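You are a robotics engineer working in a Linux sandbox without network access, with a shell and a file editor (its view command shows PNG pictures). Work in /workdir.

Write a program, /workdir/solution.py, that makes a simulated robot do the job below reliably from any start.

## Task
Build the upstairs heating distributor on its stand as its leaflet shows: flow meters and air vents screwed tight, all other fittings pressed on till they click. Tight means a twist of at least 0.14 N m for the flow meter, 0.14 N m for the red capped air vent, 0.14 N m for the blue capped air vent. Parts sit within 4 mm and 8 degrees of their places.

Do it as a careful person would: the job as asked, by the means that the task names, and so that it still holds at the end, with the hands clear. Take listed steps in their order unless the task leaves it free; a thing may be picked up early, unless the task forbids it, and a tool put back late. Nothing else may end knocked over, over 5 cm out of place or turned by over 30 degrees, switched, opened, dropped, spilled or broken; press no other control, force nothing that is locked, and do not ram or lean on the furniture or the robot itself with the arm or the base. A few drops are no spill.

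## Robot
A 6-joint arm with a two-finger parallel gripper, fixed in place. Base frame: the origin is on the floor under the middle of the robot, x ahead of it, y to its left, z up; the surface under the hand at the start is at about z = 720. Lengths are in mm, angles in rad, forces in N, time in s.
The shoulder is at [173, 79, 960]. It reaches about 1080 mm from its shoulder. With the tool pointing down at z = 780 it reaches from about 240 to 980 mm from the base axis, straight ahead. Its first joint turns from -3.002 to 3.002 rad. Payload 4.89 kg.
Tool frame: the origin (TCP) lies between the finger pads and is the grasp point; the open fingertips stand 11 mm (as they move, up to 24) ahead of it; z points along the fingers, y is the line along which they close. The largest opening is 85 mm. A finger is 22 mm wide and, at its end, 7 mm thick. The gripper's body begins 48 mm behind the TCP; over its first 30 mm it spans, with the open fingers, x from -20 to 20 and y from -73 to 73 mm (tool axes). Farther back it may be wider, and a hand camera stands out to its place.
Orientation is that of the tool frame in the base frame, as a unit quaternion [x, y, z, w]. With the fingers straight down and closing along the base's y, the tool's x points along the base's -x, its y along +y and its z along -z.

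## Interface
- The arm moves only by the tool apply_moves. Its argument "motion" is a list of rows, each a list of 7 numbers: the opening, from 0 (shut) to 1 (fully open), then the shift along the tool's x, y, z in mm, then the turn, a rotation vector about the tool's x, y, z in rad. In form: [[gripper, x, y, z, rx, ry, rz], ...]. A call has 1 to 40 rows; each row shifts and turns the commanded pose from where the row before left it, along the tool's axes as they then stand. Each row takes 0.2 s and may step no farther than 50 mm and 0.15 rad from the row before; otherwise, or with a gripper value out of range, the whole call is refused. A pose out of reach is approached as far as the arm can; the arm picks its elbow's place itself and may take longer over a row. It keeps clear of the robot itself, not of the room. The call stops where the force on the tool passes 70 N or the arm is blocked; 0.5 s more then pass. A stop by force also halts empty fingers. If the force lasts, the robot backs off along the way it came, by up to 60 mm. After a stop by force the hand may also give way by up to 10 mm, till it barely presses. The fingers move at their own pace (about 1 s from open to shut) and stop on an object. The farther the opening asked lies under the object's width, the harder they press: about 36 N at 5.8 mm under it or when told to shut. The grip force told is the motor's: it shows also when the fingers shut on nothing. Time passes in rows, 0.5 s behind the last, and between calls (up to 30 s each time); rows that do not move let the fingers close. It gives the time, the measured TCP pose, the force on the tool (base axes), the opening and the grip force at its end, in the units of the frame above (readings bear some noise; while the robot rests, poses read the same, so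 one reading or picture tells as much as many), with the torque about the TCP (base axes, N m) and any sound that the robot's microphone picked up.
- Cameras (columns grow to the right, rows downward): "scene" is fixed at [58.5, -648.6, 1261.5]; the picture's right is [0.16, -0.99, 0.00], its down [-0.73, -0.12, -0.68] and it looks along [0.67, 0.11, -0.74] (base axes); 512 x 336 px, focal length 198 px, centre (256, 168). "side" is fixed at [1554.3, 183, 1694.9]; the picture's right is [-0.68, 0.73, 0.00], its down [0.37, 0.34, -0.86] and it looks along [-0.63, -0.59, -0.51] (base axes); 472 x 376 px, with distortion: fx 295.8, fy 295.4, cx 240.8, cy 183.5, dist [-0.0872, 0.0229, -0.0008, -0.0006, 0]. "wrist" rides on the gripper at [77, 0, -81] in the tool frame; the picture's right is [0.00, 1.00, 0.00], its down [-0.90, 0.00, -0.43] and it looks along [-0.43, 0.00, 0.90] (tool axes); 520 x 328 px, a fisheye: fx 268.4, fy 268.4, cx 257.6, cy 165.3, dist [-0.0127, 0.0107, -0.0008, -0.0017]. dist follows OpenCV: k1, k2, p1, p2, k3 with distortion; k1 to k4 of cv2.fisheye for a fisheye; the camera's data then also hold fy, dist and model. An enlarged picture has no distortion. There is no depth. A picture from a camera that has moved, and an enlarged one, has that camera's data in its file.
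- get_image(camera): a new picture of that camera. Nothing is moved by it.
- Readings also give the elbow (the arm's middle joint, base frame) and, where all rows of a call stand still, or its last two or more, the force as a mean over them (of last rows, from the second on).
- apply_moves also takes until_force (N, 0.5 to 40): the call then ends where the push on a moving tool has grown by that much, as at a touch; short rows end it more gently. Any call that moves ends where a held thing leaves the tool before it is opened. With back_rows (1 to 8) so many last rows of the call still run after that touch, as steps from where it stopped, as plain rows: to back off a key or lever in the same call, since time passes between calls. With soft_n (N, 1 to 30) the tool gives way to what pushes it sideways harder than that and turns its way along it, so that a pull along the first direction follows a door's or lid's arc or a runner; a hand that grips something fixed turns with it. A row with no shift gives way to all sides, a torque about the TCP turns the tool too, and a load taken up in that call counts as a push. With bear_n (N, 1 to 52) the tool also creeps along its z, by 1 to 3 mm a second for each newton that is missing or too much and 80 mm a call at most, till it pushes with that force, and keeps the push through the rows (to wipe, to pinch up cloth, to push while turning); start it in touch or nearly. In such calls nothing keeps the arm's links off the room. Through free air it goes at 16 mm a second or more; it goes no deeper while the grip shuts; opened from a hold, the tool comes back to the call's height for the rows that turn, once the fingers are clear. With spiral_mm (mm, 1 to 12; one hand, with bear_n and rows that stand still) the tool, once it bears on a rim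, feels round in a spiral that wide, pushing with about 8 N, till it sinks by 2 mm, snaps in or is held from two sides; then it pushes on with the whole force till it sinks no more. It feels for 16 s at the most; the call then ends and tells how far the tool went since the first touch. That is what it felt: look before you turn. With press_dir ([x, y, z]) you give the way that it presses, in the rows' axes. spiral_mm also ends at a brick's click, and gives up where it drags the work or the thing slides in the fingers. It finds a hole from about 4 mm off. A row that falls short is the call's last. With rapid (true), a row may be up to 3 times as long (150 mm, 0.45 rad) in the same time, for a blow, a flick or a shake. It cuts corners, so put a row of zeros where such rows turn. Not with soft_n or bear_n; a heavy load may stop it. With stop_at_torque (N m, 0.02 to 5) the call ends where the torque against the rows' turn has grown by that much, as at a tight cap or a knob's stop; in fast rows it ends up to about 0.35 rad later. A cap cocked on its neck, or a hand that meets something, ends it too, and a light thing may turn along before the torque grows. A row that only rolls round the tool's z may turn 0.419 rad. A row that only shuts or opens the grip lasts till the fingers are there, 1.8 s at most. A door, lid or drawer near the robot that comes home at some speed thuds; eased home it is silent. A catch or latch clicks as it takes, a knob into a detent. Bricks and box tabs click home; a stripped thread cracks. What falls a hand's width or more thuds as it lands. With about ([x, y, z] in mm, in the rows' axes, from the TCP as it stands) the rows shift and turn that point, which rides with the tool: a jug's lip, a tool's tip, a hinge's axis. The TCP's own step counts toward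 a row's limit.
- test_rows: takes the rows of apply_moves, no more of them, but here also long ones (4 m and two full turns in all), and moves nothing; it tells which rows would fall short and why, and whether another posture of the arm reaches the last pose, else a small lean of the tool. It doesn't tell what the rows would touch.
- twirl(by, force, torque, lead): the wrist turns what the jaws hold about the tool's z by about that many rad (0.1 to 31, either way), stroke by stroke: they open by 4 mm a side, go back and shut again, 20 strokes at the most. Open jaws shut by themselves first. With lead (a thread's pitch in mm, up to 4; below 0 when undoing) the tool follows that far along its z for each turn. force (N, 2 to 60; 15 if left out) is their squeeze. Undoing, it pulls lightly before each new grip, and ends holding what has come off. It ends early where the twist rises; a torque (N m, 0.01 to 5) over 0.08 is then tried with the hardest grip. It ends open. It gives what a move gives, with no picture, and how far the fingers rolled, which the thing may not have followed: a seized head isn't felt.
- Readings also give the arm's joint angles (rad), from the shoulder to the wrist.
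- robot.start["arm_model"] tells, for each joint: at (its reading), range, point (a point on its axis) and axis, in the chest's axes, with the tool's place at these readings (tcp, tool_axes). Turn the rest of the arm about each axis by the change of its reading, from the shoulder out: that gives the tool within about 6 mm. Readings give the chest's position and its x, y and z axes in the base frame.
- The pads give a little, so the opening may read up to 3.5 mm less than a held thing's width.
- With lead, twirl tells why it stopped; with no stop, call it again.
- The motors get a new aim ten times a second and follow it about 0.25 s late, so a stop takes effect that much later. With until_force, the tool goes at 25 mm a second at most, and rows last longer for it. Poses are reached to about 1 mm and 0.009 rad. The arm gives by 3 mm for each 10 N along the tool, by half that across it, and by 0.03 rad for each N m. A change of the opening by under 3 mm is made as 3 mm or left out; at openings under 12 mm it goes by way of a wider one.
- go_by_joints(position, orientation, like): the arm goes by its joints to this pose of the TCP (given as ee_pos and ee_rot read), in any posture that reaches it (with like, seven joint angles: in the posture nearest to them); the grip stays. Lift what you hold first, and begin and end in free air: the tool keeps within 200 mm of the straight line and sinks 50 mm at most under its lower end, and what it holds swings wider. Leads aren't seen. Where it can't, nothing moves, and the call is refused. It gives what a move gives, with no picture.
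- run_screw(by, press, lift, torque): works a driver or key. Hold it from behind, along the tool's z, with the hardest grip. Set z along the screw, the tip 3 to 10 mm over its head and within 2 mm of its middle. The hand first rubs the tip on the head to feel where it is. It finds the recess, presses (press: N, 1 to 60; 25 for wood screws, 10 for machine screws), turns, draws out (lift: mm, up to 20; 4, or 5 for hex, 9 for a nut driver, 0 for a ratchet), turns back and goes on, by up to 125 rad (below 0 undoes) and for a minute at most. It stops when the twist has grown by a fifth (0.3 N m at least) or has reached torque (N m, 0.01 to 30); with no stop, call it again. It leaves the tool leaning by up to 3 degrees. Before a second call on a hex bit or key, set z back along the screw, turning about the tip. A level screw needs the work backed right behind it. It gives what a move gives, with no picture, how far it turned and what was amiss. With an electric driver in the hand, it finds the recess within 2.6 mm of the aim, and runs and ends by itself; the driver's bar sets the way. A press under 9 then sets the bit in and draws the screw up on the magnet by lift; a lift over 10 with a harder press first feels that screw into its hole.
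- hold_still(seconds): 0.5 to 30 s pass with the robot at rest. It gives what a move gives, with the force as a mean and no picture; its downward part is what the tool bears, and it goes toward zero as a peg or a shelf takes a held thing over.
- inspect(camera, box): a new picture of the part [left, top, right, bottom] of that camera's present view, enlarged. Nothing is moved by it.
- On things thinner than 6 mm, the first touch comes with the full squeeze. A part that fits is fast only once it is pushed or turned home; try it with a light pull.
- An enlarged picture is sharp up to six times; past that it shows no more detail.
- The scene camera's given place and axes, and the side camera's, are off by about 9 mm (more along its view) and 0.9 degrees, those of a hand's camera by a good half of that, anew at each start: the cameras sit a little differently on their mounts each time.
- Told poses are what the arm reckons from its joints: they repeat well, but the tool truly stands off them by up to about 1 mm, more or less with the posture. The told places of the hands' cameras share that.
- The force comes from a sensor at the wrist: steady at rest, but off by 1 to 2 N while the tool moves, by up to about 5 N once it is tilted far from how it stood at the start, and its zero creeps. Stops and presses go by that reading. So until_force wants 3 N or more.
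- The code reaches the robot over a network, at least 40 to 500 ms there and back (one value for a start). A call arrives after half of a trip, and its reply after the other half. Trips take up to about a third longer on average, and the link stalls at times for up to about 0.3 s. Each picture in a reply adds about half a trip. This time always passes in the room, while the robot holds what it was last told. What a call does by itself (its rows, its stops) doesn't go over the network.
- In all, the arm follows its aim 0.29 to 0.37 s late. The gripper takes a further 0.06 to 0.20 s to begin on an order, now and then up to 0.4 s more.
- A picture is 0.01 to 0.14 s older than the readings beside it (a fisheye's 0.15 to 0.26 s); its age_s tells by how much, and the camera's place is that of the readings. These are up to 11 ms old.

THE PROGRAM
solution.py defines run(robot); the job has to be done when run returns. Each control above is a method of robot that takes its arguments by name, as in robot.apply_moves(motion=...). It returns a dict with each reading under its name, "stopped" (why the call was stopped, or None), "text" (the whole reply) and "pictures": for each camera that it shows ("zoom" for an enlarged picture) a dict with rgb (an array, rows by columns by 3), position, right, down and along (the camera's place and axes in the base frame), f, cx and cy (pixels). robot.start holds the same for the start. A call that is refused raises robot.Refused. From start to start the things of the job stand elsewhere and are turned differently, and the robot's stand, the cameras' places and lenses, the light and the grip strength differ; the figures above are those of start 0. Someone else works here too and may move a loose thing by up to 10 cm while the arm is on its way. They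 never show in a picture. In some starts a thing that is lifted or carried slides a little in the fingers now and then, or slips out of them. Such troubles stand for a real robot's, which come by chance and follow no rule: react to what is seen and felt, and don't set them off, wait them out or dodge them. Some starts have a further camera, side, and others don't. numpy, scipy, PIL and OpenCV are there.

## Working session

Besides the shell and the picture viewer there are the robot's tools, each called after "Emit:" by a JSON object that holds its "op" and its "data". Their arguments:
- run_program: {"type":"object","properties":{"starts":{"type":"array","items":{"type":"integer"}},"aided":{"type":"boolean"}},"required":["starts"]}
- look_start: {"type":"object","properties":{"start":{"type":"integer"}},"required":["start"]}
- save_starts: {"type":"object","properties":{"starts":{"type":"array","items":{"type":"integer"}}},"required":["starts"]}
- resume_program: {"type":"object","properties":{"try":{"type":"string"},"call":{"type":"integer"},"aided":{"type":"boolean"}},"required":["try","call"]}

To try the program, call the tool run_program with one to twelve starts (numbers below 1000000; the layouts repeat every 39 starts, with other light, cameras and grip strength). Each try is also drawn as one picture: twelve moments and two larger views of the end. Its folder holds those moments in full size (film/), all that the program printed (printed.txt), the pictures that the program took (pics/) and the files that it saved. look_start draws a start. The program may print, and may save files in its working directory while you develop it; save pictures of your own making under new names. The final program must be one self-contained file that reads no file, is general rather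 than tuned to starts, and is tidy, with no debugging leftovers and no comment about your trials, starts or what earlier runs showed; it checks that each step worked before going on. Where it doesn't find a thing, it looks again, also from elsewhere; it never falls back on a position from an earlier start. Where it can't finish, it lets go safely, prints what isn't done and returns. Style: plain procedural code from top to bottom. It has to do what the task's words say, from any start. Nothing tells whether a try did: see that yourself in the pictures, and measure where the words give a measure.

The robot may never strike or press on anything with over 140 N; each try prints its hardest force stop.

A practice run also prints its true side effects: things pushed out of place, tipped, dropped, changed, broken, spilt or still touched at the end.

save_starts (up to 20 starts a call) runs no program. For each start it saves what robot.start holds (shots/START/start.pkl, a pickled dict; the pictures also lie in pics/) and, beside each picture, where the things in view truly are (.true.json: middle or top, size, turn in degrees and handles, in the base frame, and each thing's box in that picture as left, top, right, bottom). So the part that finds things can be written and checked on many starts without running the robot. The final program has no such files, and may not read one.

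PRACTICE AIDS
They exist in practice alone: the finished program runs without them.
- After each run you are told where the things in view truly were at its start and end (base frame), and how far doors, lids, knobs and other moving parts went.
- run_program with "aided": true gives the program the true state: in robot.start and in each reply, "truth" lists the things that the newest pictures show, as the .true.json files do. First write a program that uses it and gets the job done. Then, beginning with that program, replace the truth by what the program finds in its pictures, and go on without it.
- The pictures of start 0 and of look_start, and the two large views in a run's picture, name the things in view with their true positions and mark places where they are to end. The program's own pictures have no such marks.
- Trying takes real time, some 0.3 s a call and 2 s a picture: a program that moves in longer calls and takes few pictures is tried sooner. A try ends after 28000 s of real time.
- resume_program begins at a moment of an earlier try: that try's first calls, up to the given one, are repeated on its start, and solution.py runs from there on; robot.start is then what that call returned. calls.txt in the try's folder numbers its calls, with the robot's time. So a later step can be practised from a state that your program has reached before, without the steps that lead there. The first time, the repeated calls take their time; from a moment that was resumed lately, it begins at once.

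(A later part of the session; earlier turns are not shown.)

```bash
cd /workdir; cat src/c_vision.py src/d_motion.py
```

```text
# -------------------------------------------------------------------------------------------------------- vision

EDGE = 5


def new_view(picture):
    """A picture with its camera, its paints and the hand's pose and opening at the time."""
    told = np.eye(4)
    told[:3, :3] = Rotation.from_matrix(np.c_[picture['right'], picture['down'], picture['along']]).as_matrix()
    told[:3, 3] = picture['position']
    lens = np.array([[picture['f'], 0, picture['cx'] - .5], [0, picture['f'], picture['cy'] - .5], [0, 0, 1]])
    rgb = np.ascontiguousarray(picture['rgb'], np.uint8)
    paints = paints_of(rgb, picture['f'] / max(told[2, 3] - TOP, 100))
    return SimpleNamespace(rgb=rgb, told=told, lens=lens, paints=paints, tool=S.tool, width=S.width)


def paints_of(rgb, scale):
    """How much each pixel looks like each paint, from 0 to 100, judged against the green of the table near it."""
    smooth = cv2.GaussianBlur(rgb.astype(np.float32), (0, 0), .8)
    r, g, b = np.log(smooth + 6).transpose(2, 0, 1)
    green, warm = 2 * g - r - b, r - b
    glare = ramp(smooth[..., 0], 225, 240) * ramp(r - g, -.01, .01)
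    greenish = (green > .14) & (green < .55) & (g > 3.7) & (glare < .5)
    if S.tint is None:
        S.tint = [np.median(value[greenish & (g > r - .02)]) for value in (green, warm, g)]
    table = greenish & (abs(warm - S.tint[1]) < .12)
    if table.mean() > .08:
        S.tint = [np.median(value[table]) for value in (green, warm, g)]
    window = (int(80 * scale),) * 2
    level = (cv2.blur(g * table, window) + .02 * S.tint[2]) / (cv2.blur(table.astype(np.float32), window) + .02)
    red = ramp(-green, .05, .22) * ramp(r - g, .06, .14)
    green, warm, light = green / S.tint[0], warm - S.tint[1], g - level
    plain = (1 - ramp(abs(warm), .13, .26)) * (1 - red)
    neutral = plain * (1 - ramp(green, .4, .75))
    dark = (1 - ramp(light, -1.05, -.7)) * (1 - ramp(abs(warm), .25, .45))
    bright = np.maximum(ramp(light, .25, .4), glare)
    paints = np.zeros(g.shape + (8,), np.float32)
    paints[..., GREEN] = (plain - neutral) * (1 - dark) * (1 - bright)
    paints[..., RED] = red
    paints[..., BLUE] = ramp(-warm, .16, .36)
    paints[..., BRASS] = np.maximum(ramp(warm, .13, .26), glare * ramp(warm, -.04, .04)) * (1 - red)
    paints[..., WHITE] = np.maximum(neutral * (.6 * ramp(light, -.7, -.3) + .4 * ramp(light, 0, .2)), plain * bright)
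    paints[..., GREY] = neutral * ramp(light, -1.2, -.8) * (1 - .6 * ramp(light, 0, .2))
    paints[..., BLACK] = np.maximum(neutral * (1 - ramp(light, -.35, -.1)), dark)
    paints[..., ANY] = .5 - .5 * paints[..., GREEN]
    return (100 * paints).astype(np.int8)


def camera(view):
    return view.told @ S.mount_fix


def pixels(view, points):
    seen = placed(inv(camera(view)), points) @ view.lens.T
    return seen[..., :2] / np.maximum(seen[..., 2:], 1)


def rays(view, uv):
    return unit(np.c_[uv, np.ones(len(uv))] @ inv(view.lens).T @ camera(view)[:3, :3].T)


def outline(view, solids, grow=0):
    """Which pixels of a view the solids cover."""
    mask = np.zeros(view.rgb.shape[:2], np.uint8)
    for corners, _ in solids:
        fill(mask, pixels(view, corners), 1)
    return cv2.dilate(mask, np.ones((2 * grow + 1, 2 * grow + 1), np.uint8)) > 0


def hand_outline(view):
    return outline(view, solids_of(hand_shape(view.width), view.tool), int(view.lens[0, 0] / 90))


def sample(view, image, points):
    """An image's values at the pixels where a view sees the points (rows by columns by 3); 0 outside."""
    uv = pixels(view, points).astype(np.float32)
    return cv2.remap(image.astype(np.float32), uv[..., 0], uv[..., 1], cv2.INTER_LINEAR)


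def edges_of(rgb, scale):
    """How much of an edge lies between each pixel and its neighbour below, and its neighbour to the right."""
    blur = max(.6, scale / 3)
    smooth = cv2.GaussianBlur(np.log(rgb + np.float32(25)), (0, 0), blur)
    down, right = (norm(np.diff(smooth, axis=axis, append=smooth.take([-1], axis)), axis=2) for axis in (0, 1))
    slope = np.hypot(down, right) + 1e-6
    strength = slope / (slope + .2 / (blur + .6)) - .2
    return strength * down / slope, strength * right / slope


def evidence(view, shape, pose, others, margin):
    """The part of a view around a shape: its edges, and each pixel's gain if a paint covers what is expected there."""
    corners = placed(pose, np.vstack([corners for corners, _ in shape]))
    eye = camera(view)[:3, 3]
    scale = view.lens[0, 0] / norm(corners.mean(0) - eye)
    uv = pixels(view, corners)
    size = np.array(view.rgb.shape[1::-1])
    low = np.clip(uv.min(0) - margin * scale, 0, size - 2).astype(int)
    high = np.clip(uv.max(0) + margin * scale, low + 2, size).astype(int)
    window = np.s_[low[1]:high[1], low[0]:high[0]]
    ground = np.full(view.rgb.shape[:2], GREEN, np.uint8)
    for corners, paint in others:
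        if corners[:, 2].max() < TOP + 13:
            fill(ground, pixels(view, corners), paint)
    ground = ground[window][..., None]
    paints = view.paints[window].astype(np.int16)
    expected = np.take_along_axis(paints, ground, 2)
    gain = np.zeros(paints.shape[:2] + (9,), np.int16)
    gain[..., :ANY] = paints[..., :ANY] - expected - (100 - expected - paints[..., :ANY]).clip(0) // 4
    gain[..., ANY] = ((50 - 1.5 * expected) * (ground == GREEN))[..., 0]
    shown = ~(hand_outline(view) | outline(view, [solid for solid in others if solid[0][:, 2].max() > TOP + 13], 1))[window]
    own = sorted({paint for _, paint in shape} - {ANY, GREY})
    return SimpleNamespace(gain=(gain * shown[..., None]).ravel(), cells=np.arange(0, gain.size, 9).reshape(shown.shape),
                           edges=[edge * shown for edge in edges_of(view.rgb[window], scale)], shown=shown,
                           alike=(paints * (np.arange(8) != ground))[..., own].max(-1),
                           eye=eye, lens=view.lens @ inv(camera(view))[:3], low=low, scale=scale)


def drawing(patch, shape, pose):
    """The paints that a shape would show in a patch of a view; 8 where it doesn't reach."""
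    image = np.full(patch.cells.shape, 8, np.uint8)
    lens, eye = patch.lens @ pose, (patch.eye - pose[:3, 3]) @ pose[:3, 2]
    for corners, paint in sorted(shape, key=lambda solid: -abs(solid[0][0, 2] + solid[0][-1, 2] - 2 * eye)):
        seen = corners @ lens[:, :3].T + lens[:, 3]
        fill(image, seen[:, :2] / seen[:, 2:] - patch.low, paint)
    return image


def score(patches, shape, pose):
    """How well a shape's paints and edges match the patches, in square millimetres."""
    total = 0
    for patch in patches:
        image = drawing(patch, shape, pose)
        down, right = patch.edges
        edges = down[:-1][image[1:] != image[:-1]].sum() + right[:, :-1][image[:, 1:] != image[:, :-1]].sum()
        total += patch.gain.take(patch.cells + image).sum() / 100 / patch.scale ** 2 + EDGE * edges / patch.scale
    return total


def quality(patches, shape, pose):
    """How well a shape explains the views: inside its outline and round it, where its paints must end; up to 1 each."""
    inside, around, area = [np.zeros(1)], [np.zeros(1)], 0
    for patch in patches:
        image = drawing(patch, shape, pose)
        gap = cv2.distanceTransform((image == 8).astype(np.uint8), cv2.DIST_L2, 3) / patch.scale
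        inside.append(patch.gain.take(patch.cells + image)[(image < ANY) & patch.shown])
        around.append(100 - patch.alike[(gap > 2) & (gap < 6) & patch.shown])
        area += (image < ANY).sum()
    inside, around = np.concatenate(inside), np.concatenate(around)
    return inside.sum() / max(len(inside), area / 2) / 100, around.mean() / 100


def fit(patches, shape, pose, step, finest, free=(0, 1, 5), axes=np.eye(3)):
    """Shifts (0, 1, 2) and turns (3, 4, 5) a shape along and about the axes till it matches the patches best."""
    corners = np.vstack([corners for corners, _ in shape])
    centre, lever = (corners.min(0) + corners.max(0)) / 2, np.ptp(corners, axis=0).max() / 3
    best = score(patches, shape, pose)
    for _ in range(60):
        moved = False
        for way, sign in product(free, (1, -1)):
            trial = pose.copy()
            if way < 3:
                trial[:3, 3] += sign * step * axes[:, way]
            else:
                trial[:3, :3] = Rotation.from_rotvec(sign * step / lever * axes[:, way - 3]).as_matrix() @ pose[:3, :3]
                trial[:3, 3] += (pose - trial)[:3, :3] @ centre
            value = score(patches, shape, trial)
            if value > best:
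                best, pose, moved = value, trial, True
        if not moved:
            step /= 2
            if step < finest:
                break
    return pose, best


def crossing(a, b, uv_a, uv_b):
    """Where the rays through matching pixels of two views come closest, and by how much they miss each other."""
    eye_a, eye_b, ray_a, ray_b = camera(a)[:3, 3], camera(b)[:3, 3], rays(a, uv_a), rays(b, uv_b)
    across = np.cross(ray_a, ray_b)
    square = (across ** 2).sum(1) + 1e-9
    along = (np.cross(eye_b - eye_a, ray_b) * across).sum(1) / square
    return eye_a + ray_a * along[:, None], across @ (eye_b - eye_a) / np.sqrt(square)


def calibrate(views):
    """Finds how the camera truly sits on the wrist: rays to the same feature must meet, on the table if it lies there."""
    sift = cv2.SIFT_create(900, contrastThreshold=.012, enable_precise_upscale=True)
    features = [sift.detectAndCompute(cv2.cvtColor(view.rgb, cv2.COLOR_RGB2GRAY), (~hand_outline(view)).astype(np.uint8))
                for view in views]
    pairs = []
    for (a, (spots_a, looks_a)), (b, (spots_b, looks_b)) in combinations(zip(views, features), 2):
        if min(len(spots_a), len(spots_b)) < 20 or not 60 < norm((a.told - b.told)[:3, 3]) < 420:
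            continue
        matches = [m for m, n in cv2.BFMatcher().knnMatch(looks_a, looks_b, k=2) if m.distance < .7 * n.distance]
        if len(matches) >= 12:
            uv_a = np.array([spots_a[m.queryIdx].pt for m in matches])
            uv_b = np.array([spots_b[m.trainIdx].pt for m in matches])
            points, miss = crossing(a, b, uv_a, uv_b)
            good = (abs(miss) < 25) & (points[:, 2] > TOP - 70) & (points[:, 2] < TOP + 280)
            pairs.append((a, b, uv_a[good], uv_b[good]))

    def misses(fix, levelling):
        S.mount_fix = frame(*fix)
        points, miss = map(np.concatenate, zip(*[crossing(*pair) for pair in pairs]))
        height = points[:, 2] - TOP
        return np.r_[miss, levelling * np.where(height < 6, height, height - 12.2).clip(-5, 5)]

    fix = np.zeros(6)
    for width, levelling in ((3, 0), (1, 0), (.4, .15)):
        fix = least_squares(misses, fix, loss='cauchy', f_scale=width, x_scale=[1, 1, 1, .003, .003, .003],
                            args=(levelling,), ftol=1e-5).x
    return np.median(abs(np.split(misses(fix, 0), 2)[0]))


def blobs(mask):
    """Middle, direction, length and width of each patch of a map."""
    count, labels = cv2.connectedComponents(mask.astype(np.uint8))
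    found = []
    for label in range(1, count):
        points = np.argwhere(labels == label)[:, ::-1] * CELL
        if len(points) > 8:
            spread, axes = np.linalg.eigh(np.cov(points.T))
            found.append((points.mean(0), axes[:, 1], *np.sqrt(12 * spread[::-1].clip(0))))
    return found


def plane_under(view):
    """A grid of points under a view, at the height of the stand's board."""
    x, y = np.meshgrid(*camera(view)[:2, 3, None] + np.arange(-750, 750, CELL))
    return np.dstack([x, y, np.full(x.shape, TOP + 12)])


def spot_stand(view):
    """The stand's rough pose from its red and its blue label, or None."""
    plane = plane_under(view)
    labels = []
    for paint in (RED, BLUE):
        mask = cv2.morphologyEx((sample(view, view.paints[..., paint], plane) > 25).astype(np.uint8),
                                cv2.MORPH_CLOSE, np.ones((7, 7), np.uint8))
        labels.append([(centre + plane[0, 0, :2], way) for centre, way, length, width in blobs(mask)
                       if 45 < length < 100 and width < 32])
    best, stand = .35, None
    for (red, red_way), (blue, blue_way) in product(*labels):
        across = unit(red - blue)
        if abs(norm(red - blue) - 83) < 12 and abs(across @ red_way) + abs(across @ blue_way) < .4:
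            pose = frame(*(red - 12 * across), TOP, np.arctan2(-across[0], across[1]))
            patches = [evidence(view, STAND, pose, [], 30)]
            pose = fit(patches, STAND, pose, 4, 1)[0]
            if quality(patches, STAND, pose)[0] > best:
                best, stand = quality(patches, STAND, pose)[0], pose
    return stand


def fit_bar(kind, pose, views, free):
    """A bar's pose by the rings and studs of its ports, and how well they match."""
    ports = SHAPES[kind][:8]
    patches = [evidence(view, ports, pose, [], 16) for view in views]
    pose = fit(patches, ports, pose, 2, .05, free, pose[:3, :3])[0]
    return pose, quality(patches, ports, pose)[0]


def spot_bar(kind, views):
    """A loose bar's pose from its row of four rings, which lie 50 mm apart at their true height, or None."""
    shape, paint = SHAPES[kind], RED if kind == 'flow bar' else BLUE
    guesses = []
    for view, height in product(views, (46, 70, 95, 120)):
        mask = cv2.morphologyEx((sample(view, view.paints[..., paint], S.grid + height * UP) > 40).astype(np.uint8),
                                cv2.MORPH_CLOSE, np.ones((5, 5), np.uint8))
        rings = np.array([centre for centre, _, length, _ in blobs(mask) if 14 < length < 42]).reshape(-1, 2)
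        for a, b in combinations(rings, 2):
            if abs(norm(a - b) - 150) < 7 and all(norm(rings - (a + (b - a) * k / 3), axis=1).min() < 8 for k in (1, 2)):
                guesses += [S.map_pose @ frame(*(a + b) / 2, height - 34, np.arctan2(*way[::-1])) for way in (a - b, b - a)]
    views = best_views(views, np.median([pose[:3, 3] for pose in guesses], 0) + 34 * UP, 4) if guesses else []
    if not views:
        return None
    patches = [evidence(view, shape, frame(*guesses[0][:3, 3]), [], 260) for view in views]
    guesses = sorted(guesses, key=lambda guess: -score(patches, shape, guess))[:4]
    pose = max((fit(patches, shape, guess, 4, 1, (0, 1, 2, 4, 5), guess[:3, :3]) for guess in guesses), key=lambda found: found[1])[0]
    level = frame(*pose[:3, 3], np.arctan2(pose[1, 0], pose[0, 0]))
    pose, match = max(fit_bar(kind, level, views, (0, 1, 2, 5)), fit_bar(kind, pose, views, range(6)),
                      key=lambda found: found[1] + .1 * (found[0][2, 2] > .9999))
    return pose if match > .3 else None


def best_views(views, point, count):
    """The views that show a point most closely and steeply, clear of the hand and of the picture's edges."""
    ranked = []
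    for view in views:
        ray = camera(view)[:3, 3] - point
        uv = pixels(view, point + 35 * np.array([[0, 0, 0], [1, 0, 0], [-1, 0, 0], [0, 1, 0], [0, -1, 0]])).astype(int)
        if (uv >= 0).all() and (uv < view.rgb.shape[1::-1]).all() and not hand_outline(view)[uv[:, 1], uv[:, 0]].any():
            line = point + np.linspace(.2, .8, 25)[:, None] * ray
            if (line[:, 2] - TOP > S.clutter[cells_of(line)]).all():
                ranked.append((unit(ray)[2] ** 3 * np.sqrt(view.lens[0, 0] / norm(ray)), len(ranked), view))
    return [view for _, _, view in sorted(ranked, reverse=True)[:count]]


def stereo_points(a, b):
    """The surface points that two neighbouring views agree on."""
    eye_a, eye_b = camera(a), camera(b)
    baseline, right = norm((eye_b - eye_a)[:3, 3]), unit((eye_b - eye_a)[:3, 3])
    down = unit(np.cross((eye_a + eye_b)[:3, 2], right))
    axes = np.c_[right, down, np.cross(right, down)]
    lens = np.array([[330, 0, 540], [0, 330, 330], [0, 0, 1.]])
    images = [cv2.warpPerspective(view.rgb * ~hand_outline(view)[..., None],
                                  lens @ axes.T @ eye[:3, :3] @ inv(view.lens), (880, 660))
              for view, eye in ((a, eye_a), (b, eye_b))]
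    matcher = cv2.StereoSGBM_create(0, 16 * int(baseline / 9.6 + 1), 5, P1=600, P2=3200, disp12MaxDiff=1, preFilterCap=31,
                                    uniquenessRatio=12, speckleWindowSize=200, speckleRange=2,
                                    mode=cv2.STEREO_SGBM_MODE_SGBM_3WAY)
    shift = matcher.compute(*images) / 16
    v, u = np.nonzero((shift > 20) & (cv2.erode(images[0].max(2), np.ones((7, 7), np.uint8)) > 0))
    return eye_a[:3, 3] + (np.c_[u, v, np.ones(len(u))] @ inv(lens).T * (330 * baseline / shift[v, u])[:, None]) @ axes.T


def bare_table(view, points):
    """For each point (rows by columns by 3), whether the view sees the table's green through it."""
    return sample(view, cv2.erode(((view.paints[..., GREEN] > 75) & ~hand_outline(view)).astype(np.uint8),
                                  np.ones((2, 2), np.uint8)), points) > .99


def map_clutter(views):
    """Maps the height of all that stands on the table, and where the table is bare."""
    heights = [np.zeros(S.grid.shape[:2], np.float32)] * 2
    for a, b in zip(views, views[1:]):
        if 50 < norm((a.told - b.told)[:3, 3]) < 190 and norm(turn_between(a.told, b.told)) < .7:
            points = stereo_points(a, b)
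            points = points[(points[:, 2] > TOP + 6) & (points[:, 2] < TOP + 330)]
            points = np.resize(points, (len(points) // 100 + 1, 100, 3))
            points = points[sum(bare_table(view, points) for view in views) == 0]
            heights.append(np.zeros_like(heights[0]))
            np.maximum.at(heights[-1], cells_of(points), points[:, 2] - TOP)
    near = [cv2.dilate(height, np.ones((3, 3), np.uint8)) for height in heights]
    agreed = [height * (sum((abs(other - height) < 6 + height / 15) & (other > 0) for other in near) >= 2) for height in heights]
    S.clutter = cv2.morphologyEx(np.max(agreed, 0), cv2.MORPH_CLOSE, np.ones((3, 3), np.uint8))
    tall = cv2.morphologyEx(S.clutter * (S.clutter > 70), cv2.MORPH_CLOSE, np.ones((13, 13), np.uint8))
    S.bare = sum(bare_table(view, S.grid) for view in views) >= 1
    S.bare = cv2.morphologyEx(S.bare.astype(np.uint8), cv2.MORPH_CLOSE, np.ones((3, 3), np.uint8)) > 0
    patches = cv2.connectedComponents(cv2.erode(S.bare.astype(np.uint8), np.ones((5, 5), np.uint8)))[1]
    table = np.zeros(S.bare.shape, np.uint8)
    fill(table, np.argwhere((patches > 0) & (np.bincount(patches.ravel())[patches] > 1500))[:, ::-1], 1)
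    S.table = table > 0
    S.bare &= S.table
    S.clutter = np.max([S.clutter, tall, np.float32(25) * (S.table & ~S.bare)], 0)
    S.clutter[(gap_to(height_map(solids_of(STAND, S.stand)) > 0) < 10) & (S.clutter < 110)] = 0
    S.clutter[norm((S.grid - SHOULDER)[..., :2], axis=-1) < 215] = 0


def seeds(views, paint):
    """Points over the table where the views show a lump of a paint, with bare table near it and nothing known on it."""
    total, weight, green = np.zeros((3,) + S.grid.shape[:2], np.float32)
    plane = np.dstack([S.grid[..., :2], level_under(S.grid) + 20])
    solids = known_solids()[1:]
    for view in views:
        shown = ~hand_outline(view) & ~outline(view, solids)
        trust = sample(view, shown, plane) * unit(camera(view)[:3, 3] - plane)[..., 2] ** 16
        total += trust * sample(view, view.paints[..., paint], plane)
        green += trust * sample(view, np.maximum(view.paints[..., GREEN], view.paints[..., BRASS]), plane)
        weight += trust
    lumps = cv2.GaussianBlur(total / (weight + 1e-4), (0, 0), 6 / CELL)
    peaks = (lumps > 20) & (lumps == cv2.dilate(lumps, np.ones((11, 11), np.uint8))) & (S.clutter < 70)
    peaks &= (cv2.blur(green, (33, 33)) > 25 * cv2.blur(weight, (33, 33))) & (gap_to(S.table) < 15)
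    peaks &= norm(plane - S.stand[:3, 3], axis=-1) < 680
    return plane[peaks]


def anchor_of(kind):
    """The middle of the paint by which a kind is spotted, in its own axes."""
    paint = next(paint for paint, kinds in SEED_PAINTS.items() if kind in kinds)
    return np.mean([corners.mean(0) for corners, own in SHAPES[kind] if own == paint], 0)


def match_part(kind, seed, views, others, likely=None):
    """The resting pose of a kind that fits the views best near a seed. A likely pitch wins a close contest."""
    shape, pitches = SHAPES[kind], PITCHES[family(kind)]
    likely = pitches[0] if likely is None else likely
    level = level_under([seed])[0]
    patches = [evidence(view, shape, resting(kind, *seed[:2], 0, 0, level), others, 40) for view in views]
    fits = []
    for pitch in pitches:
        spins = 1 if pitch % np.pi == 0 and family(kind) not in ('clip', 'handle') else 16
        guesses = resting(kind, 0, 0, np.arange(spins) * np.pi / 8, pitch, level)
        guesses[:, :2, 3] += seed[:2] - placed(guesses, [anchor_of(kind)])[:, 0, :2]
        usual = abs(pitch - likely) < .1
        for guess in sorted(guesses, key=lambda guess: -score(patches, shape, guess))[:4 if usual else 2]:
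            pose, value = fit(patches, shape, guess, 3, .7)
            fits.append((value * (1 if usual else .9), len(fits), pose))
    pose, value = fit(patches, shape, max(fits)[2], .7, .12)
    (inside, around), value = quality(patches, shape, pose), value / len(views)
    trust = (min(value / 1300, 1) + inside + 2 * around) * (inside > .25) * (around > .7)
    return SimpleNamespace(kind=kind, pose=pose, score=value, trust=trust, quality=(inside, around))


PITCHES = {'clip': (0, np.pi / 2, np.pi), 'vent': (np.pi / 2, 0), 'meter': (np.pi / 2, 0, 102 * DEG), 'actuator': (np.pi / 2, 0),
           'handle': (np.pi / 2, 0, np.pi), 'dial': (0, np.pi / 2, np.pi, 64 * DEG)}
SEED_PAINTS = {RED: ('meter', 'red vent', 'red handle'), BLUE: ('blue vent', 'blue handle'), BLACK: ('clip',),
               WHITE: ('actuator', 'red dial', 'blue dial')}


def along_needle(pose, views):
    """An upright dial's pose, turned so that its x runs along its red needle."""
    turns, radii = np.meshgrid(np.arange(360) * DEG, np.arange(4, 12))
    face = placed(pose, np.dstack([radii * np.cos(turns), radii * np.sin(turns), np.full(radii.shape, 28)]))
    red = sum(sample(view, (view.rgb[..., 0] + 9.) / (view.rgb[..., 1] + 9.), face) for view in views).sum(0)
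    return pose @ frame(yaw=np.convolve(np.tile(red, 3), np.hanning(15), 'same')[360:720].argmax() * DEG)


def spot_fittings(views):
    """Gives poses to the fittings that are missing, as far as the views show them."""
    missing = [part for part in S.parts if part.pose is None]
    others, found = known_solids(), []
    for paint, kinds in SEED_PAINTS.items():
        kinds = [kind for kind in kinds if any(part.kind == kind for part in missing)]
        for seed in seeds(views, paint) if kinds else []:
            near = best_views(views, seed, 3)
            found += [match_part(kind, seed, near, others) for kind in kinds if near]
    distinct = []
    for match in sorted(found, key=lambda match: -match.score):
        if match.trust > 2.6 and all(norm(middle(match) - middle(other)) > 22 for other in distinct):
            distinct.append(match)
    for match in sorted(distinct, key=lambda match: ramp(norm((match.pose - S.stand)[:3, 3]), 450, 650) - match.trust):
        for part in missing:
            if part.kind == match.kind and part.pose is None:
                part.pose = match.pose
                break
    return distinct


# -------------------------------------------------------------------------------------------------------- motion

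def note(reply, aim=None):
    """Keeps a reply's readings, and the pose that the next rows start from. Raises if the load is gone."""
    S.reply, S.width = reply, reply['width']
    S.heard += ' '.join(line for line in reply['text'].splitlines() if line.startswith('heard'))
    S.tool = frame(*reply['ee_pos'])
    S.tool[:3, :3] = Rotation.from_quat(reply['ee_rot']).as_matrix()
    S.aim = S.tool.copy()
    if aim is not None and not reply['stopped']:
        S.aim[:3, :3] = S.tool[:3, :3] @ Rotation.from_rotvec(turn_between(S.tool, aim).clip(-.007, .007)).as_matrix()
        S.aim[:3, 3] += (aim - S.tool)[:3, 3].clip(-.7, .7)
    if S.held and (S.width < S.opening + 2.5 or 'left the tool' in (reply['stopped'] or '')):
        part, S.held = S.held, None
        part.pose, part.last_seen = None, S.tool[:3, 3]
        raise RuntimeError(f'the {part.kind} left the fingers')


def follow(poses, **options):
    """Moves the tool through the poses and tells whether something stopped it."""
    for first in range(0, len(poses), 40):
        batch = poses[first:first + 40]
        steps = inv(np.concatenate([[S.aim], batch[:-1]])) @ batch
        rows = np.c_[np.full(len(batch), S.opening / 85), steps[:, :3, 3], Rotation.from_matrix(steps[:, :3, :3]).as_rotvec()]
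        note(S.robot.apply_moves(motion=rows.tolist(), **options), None if 'bear_n' in options else batch[-1])
        if S.reply['stopped']:
            return True
    return False


def move_freely(poses):
    if follow(poses) or norm((S.tool - poses[-1])[:3, 3]) > 6:
        raise RuntimeError(f"the arm fell short ({S.reply['stopped']})")


def grip(opening):
    S.opening = min(opening, 85)
    follow(S.aim[None])


def sweep(goal):
    """Goes directly to a pose high over the table."""
    move_freely(in_steps(posture_of(np.array([S.aim, goal])), 47, .14))


def travel(goal):
    """Goes to a pose on a way that is clear of all that is mapped."""
    S.heading_for = goal
    map_room()
    load = placed(S.hold, load_points(S.held.kind)) if S.held else None
    chain = route(S.aim, goal, max(S.width, S.opening), load)
    if chain is None:
        raise RuntimeError('there is no clear way for the arm')
    move_freely(in_steps(chain, 47, .14))


def way_up(tools):
    """The steepest direction along the faces of the pads."""
    closing = tools[..., :3, 1]
    return unit(UP - closing * closing[..., 2:])


def backed_off(tools, distance):
    poses = tools + np.zeros(np.shape(distance) + (1, 1))
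    poses[..., :3, 3] += np.asarray(distance)[..., None] * way_up(tools)
    return poses


def back_off(distance):
    """Rises along the faces of the pads, gently at first, as far as the arm reaches."""
    poses = backed_off(S.aim, np.r_[3, 9, np.arange(20, distance - 5, 20), distance])
    reached = np.logical_and.accumulate(span_of(posture_of(poses)) < 815)
    if reached[0] and follow(poses[reached]):
        raise RuntimeError('the hand could not rise')


def lower(goal, force, careful, beyond=0.):
    """Lowers the tool to a pose and beyond, the last part slowly, till the force grows. Tells how far above it ends."""
    above = (S.aim - goal)[:3, 3] @ way_up(goal)
    heights = np.r_[np.arange(above - 5, careful, -8), np.arange(min(careful, above - 1.5), -beyond, -1.5), -beyond]
    stopped = follow(backed_off(goal, heights), until_force=force)
    if 'out of reach' in S.reply['text']:
        raise RuntimeError('the arm fell short')
    above = (S.tool - goal)[:3, 3] @ way_up(goal)
    S.aim = backed_off(goal, above if stopped else -beyond)
    return above


def aiming(eye, target, heading):
    """The tool pose that puts the camera at an eye, looking at a target, with the picture's top toward a heading."""
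    along, heading = np.broadcast_arrays(unit(target - eye), np.stack([np.cos(heading), np.sin(heading), 0 * heading], -1))
    right = unit(np.cross(along, heading))
    pose = frame(np.zeros(along.shape[:-1]))
    pose[..., :3, :] = np.stack([right, np.cross(along, right), along, eye + 0 * along], -1)
    return pose @ inv(LENS)


def picture(half):
    """An enlarged picture of the middle of the wrist camera's view, once the arm has settled."""
    time.sleep(.5)
    box = [258 - half, max(165 - half, 0), 258 + half, min(165 + half, 328)]
    return new_view(S.robot.inspect(camera='wrist', box=box)['pictures']['zoom'])


def view_from(eye, target, heading, half):
    """A view from high over the table; the eye moves toward the robot or away from it as far as the arm needs."""
    inward = unit((SHOULDER - eye) * (1, 1, 0))
    eyes = eye + np.array(sorted(range(-200, 700, 10), key=abs))[:, None, None] * inward
    tools = aiming(eyes, target, heading + np.array([0, .2, -.2])).reshape(-1, 4, 4)
    postures = posture_of(tools)
    sweep(tools[np.argmax(within_reach(postures) & (span_of(postures) < 797))])
    return picture(half)


def look_at(point, distance, half, like=None, slant=25):
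    """A close view of a point, at about the given slant and with the tool turned about like another pose."""
    S.opening = 85
    map_room()
    slants, sides, headings = np.meshgrid(np.array([0, 13, 25, 38, 50]) * DEG, *[np.arange(16) * np.pi / 8] * 2)
    ways = frame(yaw=sides.ravel(), pitch=slants.ravel())[:, :3, 2]
    tools = aiming(point + distance * ways, point, headings.ravel())
    like = S.aim if like is None else like
    sight = point + np.linspace(45, distance, 30)[:, None, None] * ways
    cost = (abs(slants.ravel() / DEG - slant) / 15 + Rotation.from_matrix((inv(like) @ tools)[:, :3, :3]).magnitude()
            + .3 * abs(posture_of(tools)[:, 5] - posture_of(like)[5]) + 4 * (1 - ramp(room_at(sight).min(0), 0, 25)))
    gaps = clearance(tools, 85)
    cost += 4 * (1 - ramp(gaps, 8, 30)) + 99 * (gaps < 8) + ramp(span_of(posture_of(tools)), 770, 813)
    cost += 2 * shunned(tools)
    if cost.min() > 99:
        raise RuntimeError('the camera gets no close view')
    travel(tools[cost.argmin()])
    view = picture(half)
    bare = bare_table(view, S.grid) & S.table & (S.clutter < 70)
    S.clutter[bare], S.bare[bare] = 0, True
    return view
```

```bash
cd /workdir; cat src/e_plan.py src/f_find.py
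```

```text
# ------------------------------------------------------------------------------------------------------ planning

# Where the pads can take each family: the pinch's pose (it closes along its y), its width, the spins about the
# part's axis that it allows, how far the fingertips may go past it, and what it costs. Parts go on by a free one.
ALL_ROUND, BOTH_WAYS = np.arange(24) * 15 * DEG, np.array([0, np.pi])
PINCHES = {
    'bar': [(frame(-35, 0, 16), 32, BOTH_WAYS, (2, 8), 0)],
    'clip': [(frame(z=14), 55, BOTH_WAYS, (2, 6, 10), 0), (frame(z=18, yaw=np.pi / 2), 20, BOTH_WAYS, (3, 7), 3)],
    'vent': [(frame(z=25), 30, ALL_ROUND, (2, 6, 12), 0), (frame(z=25, roll=np.pi / 2), 50, BOTH_WAYS, (2, 7), 3)],
    'meter': [(frame(z=21), 26, ALL_ROUND, (1,), 0), (frame(z=21), 26, ALL_ROUND, (6,), -1),
              (frame(z=29, roll=np.pi / 2), 58, BOTH_WAYS, (2, 7), 3)],
    'actuator': [(frame(z=29), 40, ALL_ROUND, (2, 7, 12), 0), (frame(z=25.75, roll=np.pi / 2), 51.5, BOTH_WAYS, (4, 10), 3)],
    'handle': [(frame(z=15), 54, BOTH_WAYS, (-2, 2, 7), 0), (frame(z=9, yaw=np.pi / 2), 19, BOTH_WAYS, (1, 5), 0),
               (frame(z=8, roll=np.pi / 2), 16, BOTH_WAYS, (2, 6), 3)],
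    'dial': [(frame(z=21), 37.5, ALL_ROUND, (2, 8), 0), (frame(z=14, roll=np.pi / 2), 28, BOTH_WAYS, (2, 8), 3)],
}
SCREWED = ('vent', 'meter')
STANDOFF = 60


def access_cost(tools, width, spare):
    """What it costs to come down to each pose with the fingers open by some spare, and to leave again."""
    gaps = clearance(tools, width)
    for height in (0, 15, 35, STANDOFF):
        alive = gaps > -1
        if alive.any():
            gaps[alive] = np.minimum(gaps[alive], clearance(backed_off(tools[alive], height), width + spare))
    lean = np.arccos(-tools[:, 2, 2].clip(-1, 1)) / (45 * DEG)
    stretch = ramp(span_of(posture_of(tools)), 760, 813)
    cost = 6 * (1 - ramp(gaps, 0, 12)) ** 2 + 25 * (gaps < 1.5) + lean ** 2 + 2 * stretch ** 2 + 3 * shunned(tools)
    return np.where(gaps > -1, cost, np.inf)


def pinches_for(kind, pose):
    """The ways to take a part from above at a pose, whatever lies round it. Their poses are in the part's axes."""
    grasps = []
    for pinch, width, spins, depths, extra in PINCHES[family(kind)]:
        spin, swing, depth = (a.ravel() for a in np.meshgrid(spins, np.arange(-24, 24) * 7.5 * DEG, depths))
        poses = frame(yaw=spin) @ pinch if family(kind) != 'bar' else pinch @ frame(yaw=spin)
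        poses = poses @ frame(pitch=swing) @ DOWN @ frame(z=depth - finger_reach(width))
        tools = pose @ poses
        tilt = abs(tools[:, 2, 1])
        costs = extra + .25 * (max(depths) - depth) + 25 * tilt ** 2
        grasps += [SimpleNamespace(pose=poses[i], width=width, free=not extra, swing=abs(swing[i]), cost=costs[i])
                   for i in np.flatnonzero((tools[:, 2, 2] < -np.cos(65 * DEG)) & (tilt < .55))]
    return grasps


def grasps_of(part):
    """The ways to take a part where it is, the cheapest first; none if it lies under something."""
    points = placed(part.pose, (load_points(part.kind) + MIDDLE[part.kind] / 4) / 1.25)
    if S.heights[cells_of(points)].max() > points[:, 2].max() - TOP + 15:
        return []
    grasps = pinches_for(part.kind, part.pose)
    for width in {grasp.width for grasp in grasps}:
        alike = [grasp for grasp in grasps if grasp.width == width]
        tools = part.pose @ np.array([grasp.pose for grasp in alike])
        for grasp, wide, narrow in zip(alike, access_cost(tools, width, 16), access_cost(tools, width, 9) + 1.5):
            grasp.cost, grasp.spare = grasp.cost + min(wide, narrow), 16 if wide < narrow else 9
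    return sorted((grasp for grasp in grasps if grasp.cost < np.inf), key=lambda grasp: grasp.cost)


def free_spots(part):
    """Places of bare table with room round them, near a part and the stand, and what each costs."""
    site = gap_to(height_map(planned_solids(SEATS)) > 0) < 20
    points, gap = S.grid[::4, ::4], gap_to(~S.bare | site | (S.heights > 0))[::4, ::4]
    reach = norm((points - SHOULDER)[..., :2], axis=-1)
    cost = (norm(points - middle(part), axis=-1) / 250 + norm(points - S.stand[:3, 3], axis=-1) / 400
            + 8 * (1 - ramp(gap, 20, 80)) ** 2 + ((reach - 780).clip(0) / 60) ** 2 + ((480 - reach).clip(0) / 60) ** 2)
    cost[gap < 32] = np.inf
    spots = []
    while len(spots) < 16 and cost.min() < np.inf:
        spot = points.reshape(-1, 3)[cost.argmin()]
        spots.append((*spot[:2], cost.min()))
        cost[norm(points - spot, axis=-1) < 55] = np.inf
    return np.reshape(spots, (-1, 3))


def onward_cost(kind, goals):
    """What it costs at each of several poses, alike but for place and turn, to take a part for its next move."""
    upright = resting(kind, 0, 0, 0, 0)
    most = 1 if goals[0, 2, 2] > .9 else 61
    grasps = [grasp for grasp in pinches_for(kind, goals[0]) if grasp.free and grasp.swing < most * DEG
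              and off_table(np.array([goals[0], upright]) @ grasp.pose, grasp.width + 12).all()]
    grasps = sorted(grasps, key=lambda grasp: grasp.cost)[:16]
    costs = [access_cost(goals @ grasp.pose, grasp.width, 12) + (grasp.swing / (45 * DEG)) ** 2 for grasp in grasps]
    return np.min(costs + [np.full(len(goals), 40.)], 0)


def cheapest(part, grasps, goals, goal_costs, final):
    """The cheapest move of a part to one of the goals by one of the grasps, or None."""
    best = None
    for grasp in grasps:
        bound = best.cost if best else np.inf
        tools = goals @ grasp.pose
        hopeful = np.flatnonzero((grasp.cost + goal_costs < bound) & (tools[:, 2, 2] < -np.cos(65 * DEG)))
        if len(hopeful):
            rolls = abs(posture_of(tools[hopeful])[:, 5] - posture_of(part.pose @ grasp.pose)[5])
            costs = grasp.cost + goal_costs[hopeful] + access_cost(tools[hopeful], grasp.width, 9) + .15 * rolls
            if costs.min() < bound:
                best = SimpleNamespace(part=part, grasp=grasp, goal=goals[hopeful[costs.argmin()]], cost=costs.min(), final=final)
    return best


def plan(part, seat=None):
    """A part's next move: onto a seat if it stands upright, else to a free spot, nearer to upright if possible."""
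    map_room(part)
    kind, grasps, upright = family(part.kind), grasps_of(part), part.pose[2, 2] > .9
    if seat is not None and (upright or kind == 'bar'):
        spins = {'bar': [0], 'dial': [0], 'clip': BOTH_WAYS, 'handle': BOTH_WAYS}.get(kind, ALL_ROUND)
        most = 1 if kind in SCREWED else 46 if kind == 'bar' else 16
        fitting = [grasp for grasp in grasps if grasp.free and grasp.swing < most * DEG]
        move = cheapest(part, fitting, seat @ frame(yaw=spins), np.zeros(len(spins)), True)
        if move:
            return move
    spots = free_spots(part)
    if kind == 'bar' or not len(spots) or not grasps:
        return None
    x, y, cost = np.repeat(spots, 12, 0).T
    yaw = np.tile(ALL_ROUND[::2], len(spots))
    options = [(resting(part.kind, x, y, yaw, 0), 10)]
    if part.pose[2, 2] < -.7:
        options = [(resting(part.kind, x, y, yaw, pitch), 20) for pitch in (np.pi / 2, -np.pi / 2)]
    if not upright:
        level = placed(part.pose, CORNERS[part.kind])[:, 2].min()
        options.append((frame(x, y, TOP, yaw) @ frame(*-middle(part)[:2], -level) @ part.pose, 28))
    moves = []
    for goals, extra in options:
        if not moves or min(move.cost for move in moves) > extra + cost.min():
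            moves += filter(None, [cheapest(part, grasps, goals, extra + cost + onward_cost(part.kind, goals), False)])
    return min(moves, key=lambda move: move.cost, default=None)


def hemmed_in(part):
    """Whether a loose fitting will be hard to take once all that comes before its turn is on the stand."""
    turn = max(index for index, seat in enumerate(SEATS) if seat[0] == part.kind)
    planned = planned_solids(SEATS[:turn])
    if family(part.kind) == 'bar' or gap_to(height_map(planned) > 0)[cells_of(middle(part))] > 80:
        return False
    map_room(part, planned)
    return not any(grasp.cost < 9 for grasp in grasps_of(part))


# ------------------------------------------------------------------------------------------------ finding things

def rise():
    """Lifts the hand high over the table."""
    posture = posture_of(S.aim)
    posture[2] += max(0, TOP + 480 - S.aim[2, 3])
    posture[1] = min(posture[1], np.sqrt(800 ** 2 - posture[2] ** 2))
    sweep(tool_at(posture))


def find_stand():
    """Looks down for the stand, first where the hand is, then from over other parts of the table that it has seen."""
    facing, seen = np.arctan2(*(S.aim[:3, 3] - SHOULDER)[1::-1]), []
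    for share, reach in ((.5, 600), (.25, 600), (.75, 600), (.5, 600), (.3, 800), (.7, 800), (.5, 800)):
        below = frame(*SHOULDER[:2], TOP, facing)
        view = view_from(*placed(below, [(560, 0, 600), (reach, 0, 0)]), facing + np.pi, 225)
        S.stand = spot_stand(view)
        if S.stand is not None:
            return
        plane = plane_under(view)
        x, y, _ = (plane[bare_table(view, plane)] - SHOULDER).T
        seen += list(np.arctan2(y, x)[abs(np.hypot(x, y) - 660) < 120])
        facing = np.quantile(seen or [facing], share)
    raise RuntimeError('the stand is nowhere to be seen')


def scan():
    """Two rows of overlapping views of the whole table, and some of the stand."""
    stations = [((x, -110, 500), (x, -110, 0), -90, 170) for x in range(-420, 481, 150)]
    stations += [((x, 170, 520), (x, 170, 0), 90, 190) for x in range(480, -421, -150)]
    stations += [((x, y, 440), (-20, -70, 20), heading, 135)
                 for x, y, heading in ((-150, -70, 90), (0, 60, 45), (150, -70, 0), (0, -200, 45), (-60, -40, 180))]
    yaw = np.arctan2(S.stand[1, 0], S.stand[0, 0])
    rise()
    return [view_from(*placed(S.stand, [eye, target]), yaw + heading * DEG, half) for eye, target, heading, half in stations]


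def spot_missing(views):
    """Gives poses to the missing parts that the views show, and takes their outlines off the map of clutter."""
    missing = [part for part in S.parts if part.pose is None]
    for part in missing:
        if family(part.kind) == 'bar':
            part.pose = spot_bar(part.kind, views)
    spot_fittings(views)
    for part in missing:
        if part.pose is not None:
            near = (gap_to(height_map(solids_of(SHAPES[part.kind], part.pose)) > 0) < 12) & (S.clutter < 75)
            if family(part.kind) == 'bar':
                S.clutter[near] = S.clutter[near].clip(0, 25)
                near = (abs(placed(inv(part.pose), S.grid)[..., :2] - (-35, 0)) < (45, 40)).all(-1) & (S.clutter < 75)
            S.clutter[near] = 0
            S.bare |= near & S.table
    S.clutter = np.where(S.clutter < 70, cv2.morphologyEx(S.clutter, cv2.MORPH_OPEN, np.ones((5, 5), np.uint8)), S.clutter)


def survey():
    rise()
    find_stand()
    views = scan()
    if calibrate(views) > 1.5:
        raise RuntimeError('the views do not agree with each other')
    S.stand = fit([evidence(view, STAND, S.stand, [], 25) for view in views[-5:]], STAND, S.stand, 2, .1)[0]
    lay_grid()
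    map_clutter(views)
    spot_missing(views)


def search(part):
    """Looks for a missing part: round the place where it was last seen, from several sides, then all over the table."""
    if part.last_seen is not None:
        ground, views = np.r_[part.last_seen[:2], TOP + 20], []
        for distance, slant, turn in ((380, 0, 0), (330, 25, 90), (300, 25, 90), (260, 38, 90)):
            views.append(look_at(ground, distance, 165, S.aim @ frame(yaw=turn * DEG), slant))
            if len(views) > 1:
                spot_missing(views)
            if part.pose is not None:
                return
    spot_missing(scan())


def recheck(part, like):
    """Looks closely at a loose part and corrects its pose. Gives the view, or None if the part isn't there."""
    part.last_seen = middle(part)
    if family(part.kind) == 'bar':
        view = look_at(placed(part.pose, [(0, 0, 34)])[0], 240, 165, like)
        pose, match = fit_bar(part.kind, part.pose, [view], (0, 1, 5))
    else:
        view = look_at(middle(part), 200, 120, like)
        found = match_part(part.kind, placed(part.pose, [anchor_of(part.kind)])[0], [view], known_solids(part),
                           np.arccos(part.pose[2, 2].clip(-1, 1)))
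        pose, match = found.pose, found.trust > 2.8
    part.pose = pose if match > .3 else None
    return view if match > .3 else None


def confirm(part, views):
    """Refines a part's pose with a last view from over it. Raises if that doesn't show it."""
    shape = SHAPES[part.kind]
    if family(part.kind) == 'bar':
        pose = fit_bar(part.kind, part.pose, views, (0, 1, 2, 4, 5))[0]
        match = fit_bar(part.kind, pose, views[-1:], ())[1]
    else:
        patches = [evidence(view, shape, part.pose, known_solids(part), 15) for view in views]
        pose = fit(patches, shape, part.pose, .7, .1)[0]
        match = quality(patches[-1:], shape, pose)[0]
    if match < .15:
        raise RuntimeError(f'the {part.kind} is no longer where it was')
    part.pose = along_needle(pose, views) if family(part.kind) == 'dial' and pose[2, 2] > .9 else pose


def measure_bar(bar, seat):
    """Measures the pose of a bar on the stand, and tells whether it lies right down in its cradles."""
    point = placed(seat, [(0, 0, 34)])[0]
    views = [look_at(point, 220, 150, S.stand @ frame(yaw=yaw) @ DOWN) for yaw in (np.pi / 2, -np.pi / 2)]
    bar.pose, match = fit_bar(bar.kind, seat, views, (0, 1, 2, 4, 5))
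    off = inv(seat) @ bar.pose
    if match < .3:
        bar.pose, bar.last_seen = None, point
    elif (abs(off[:3, 3]) < 4.5).all() and abs(off[2, 0]) < 2 * DEG:
        bar.pose = fit_bar(bar.kind, seat, views, (0, 1, 5))[0]
        return True
    return False
```

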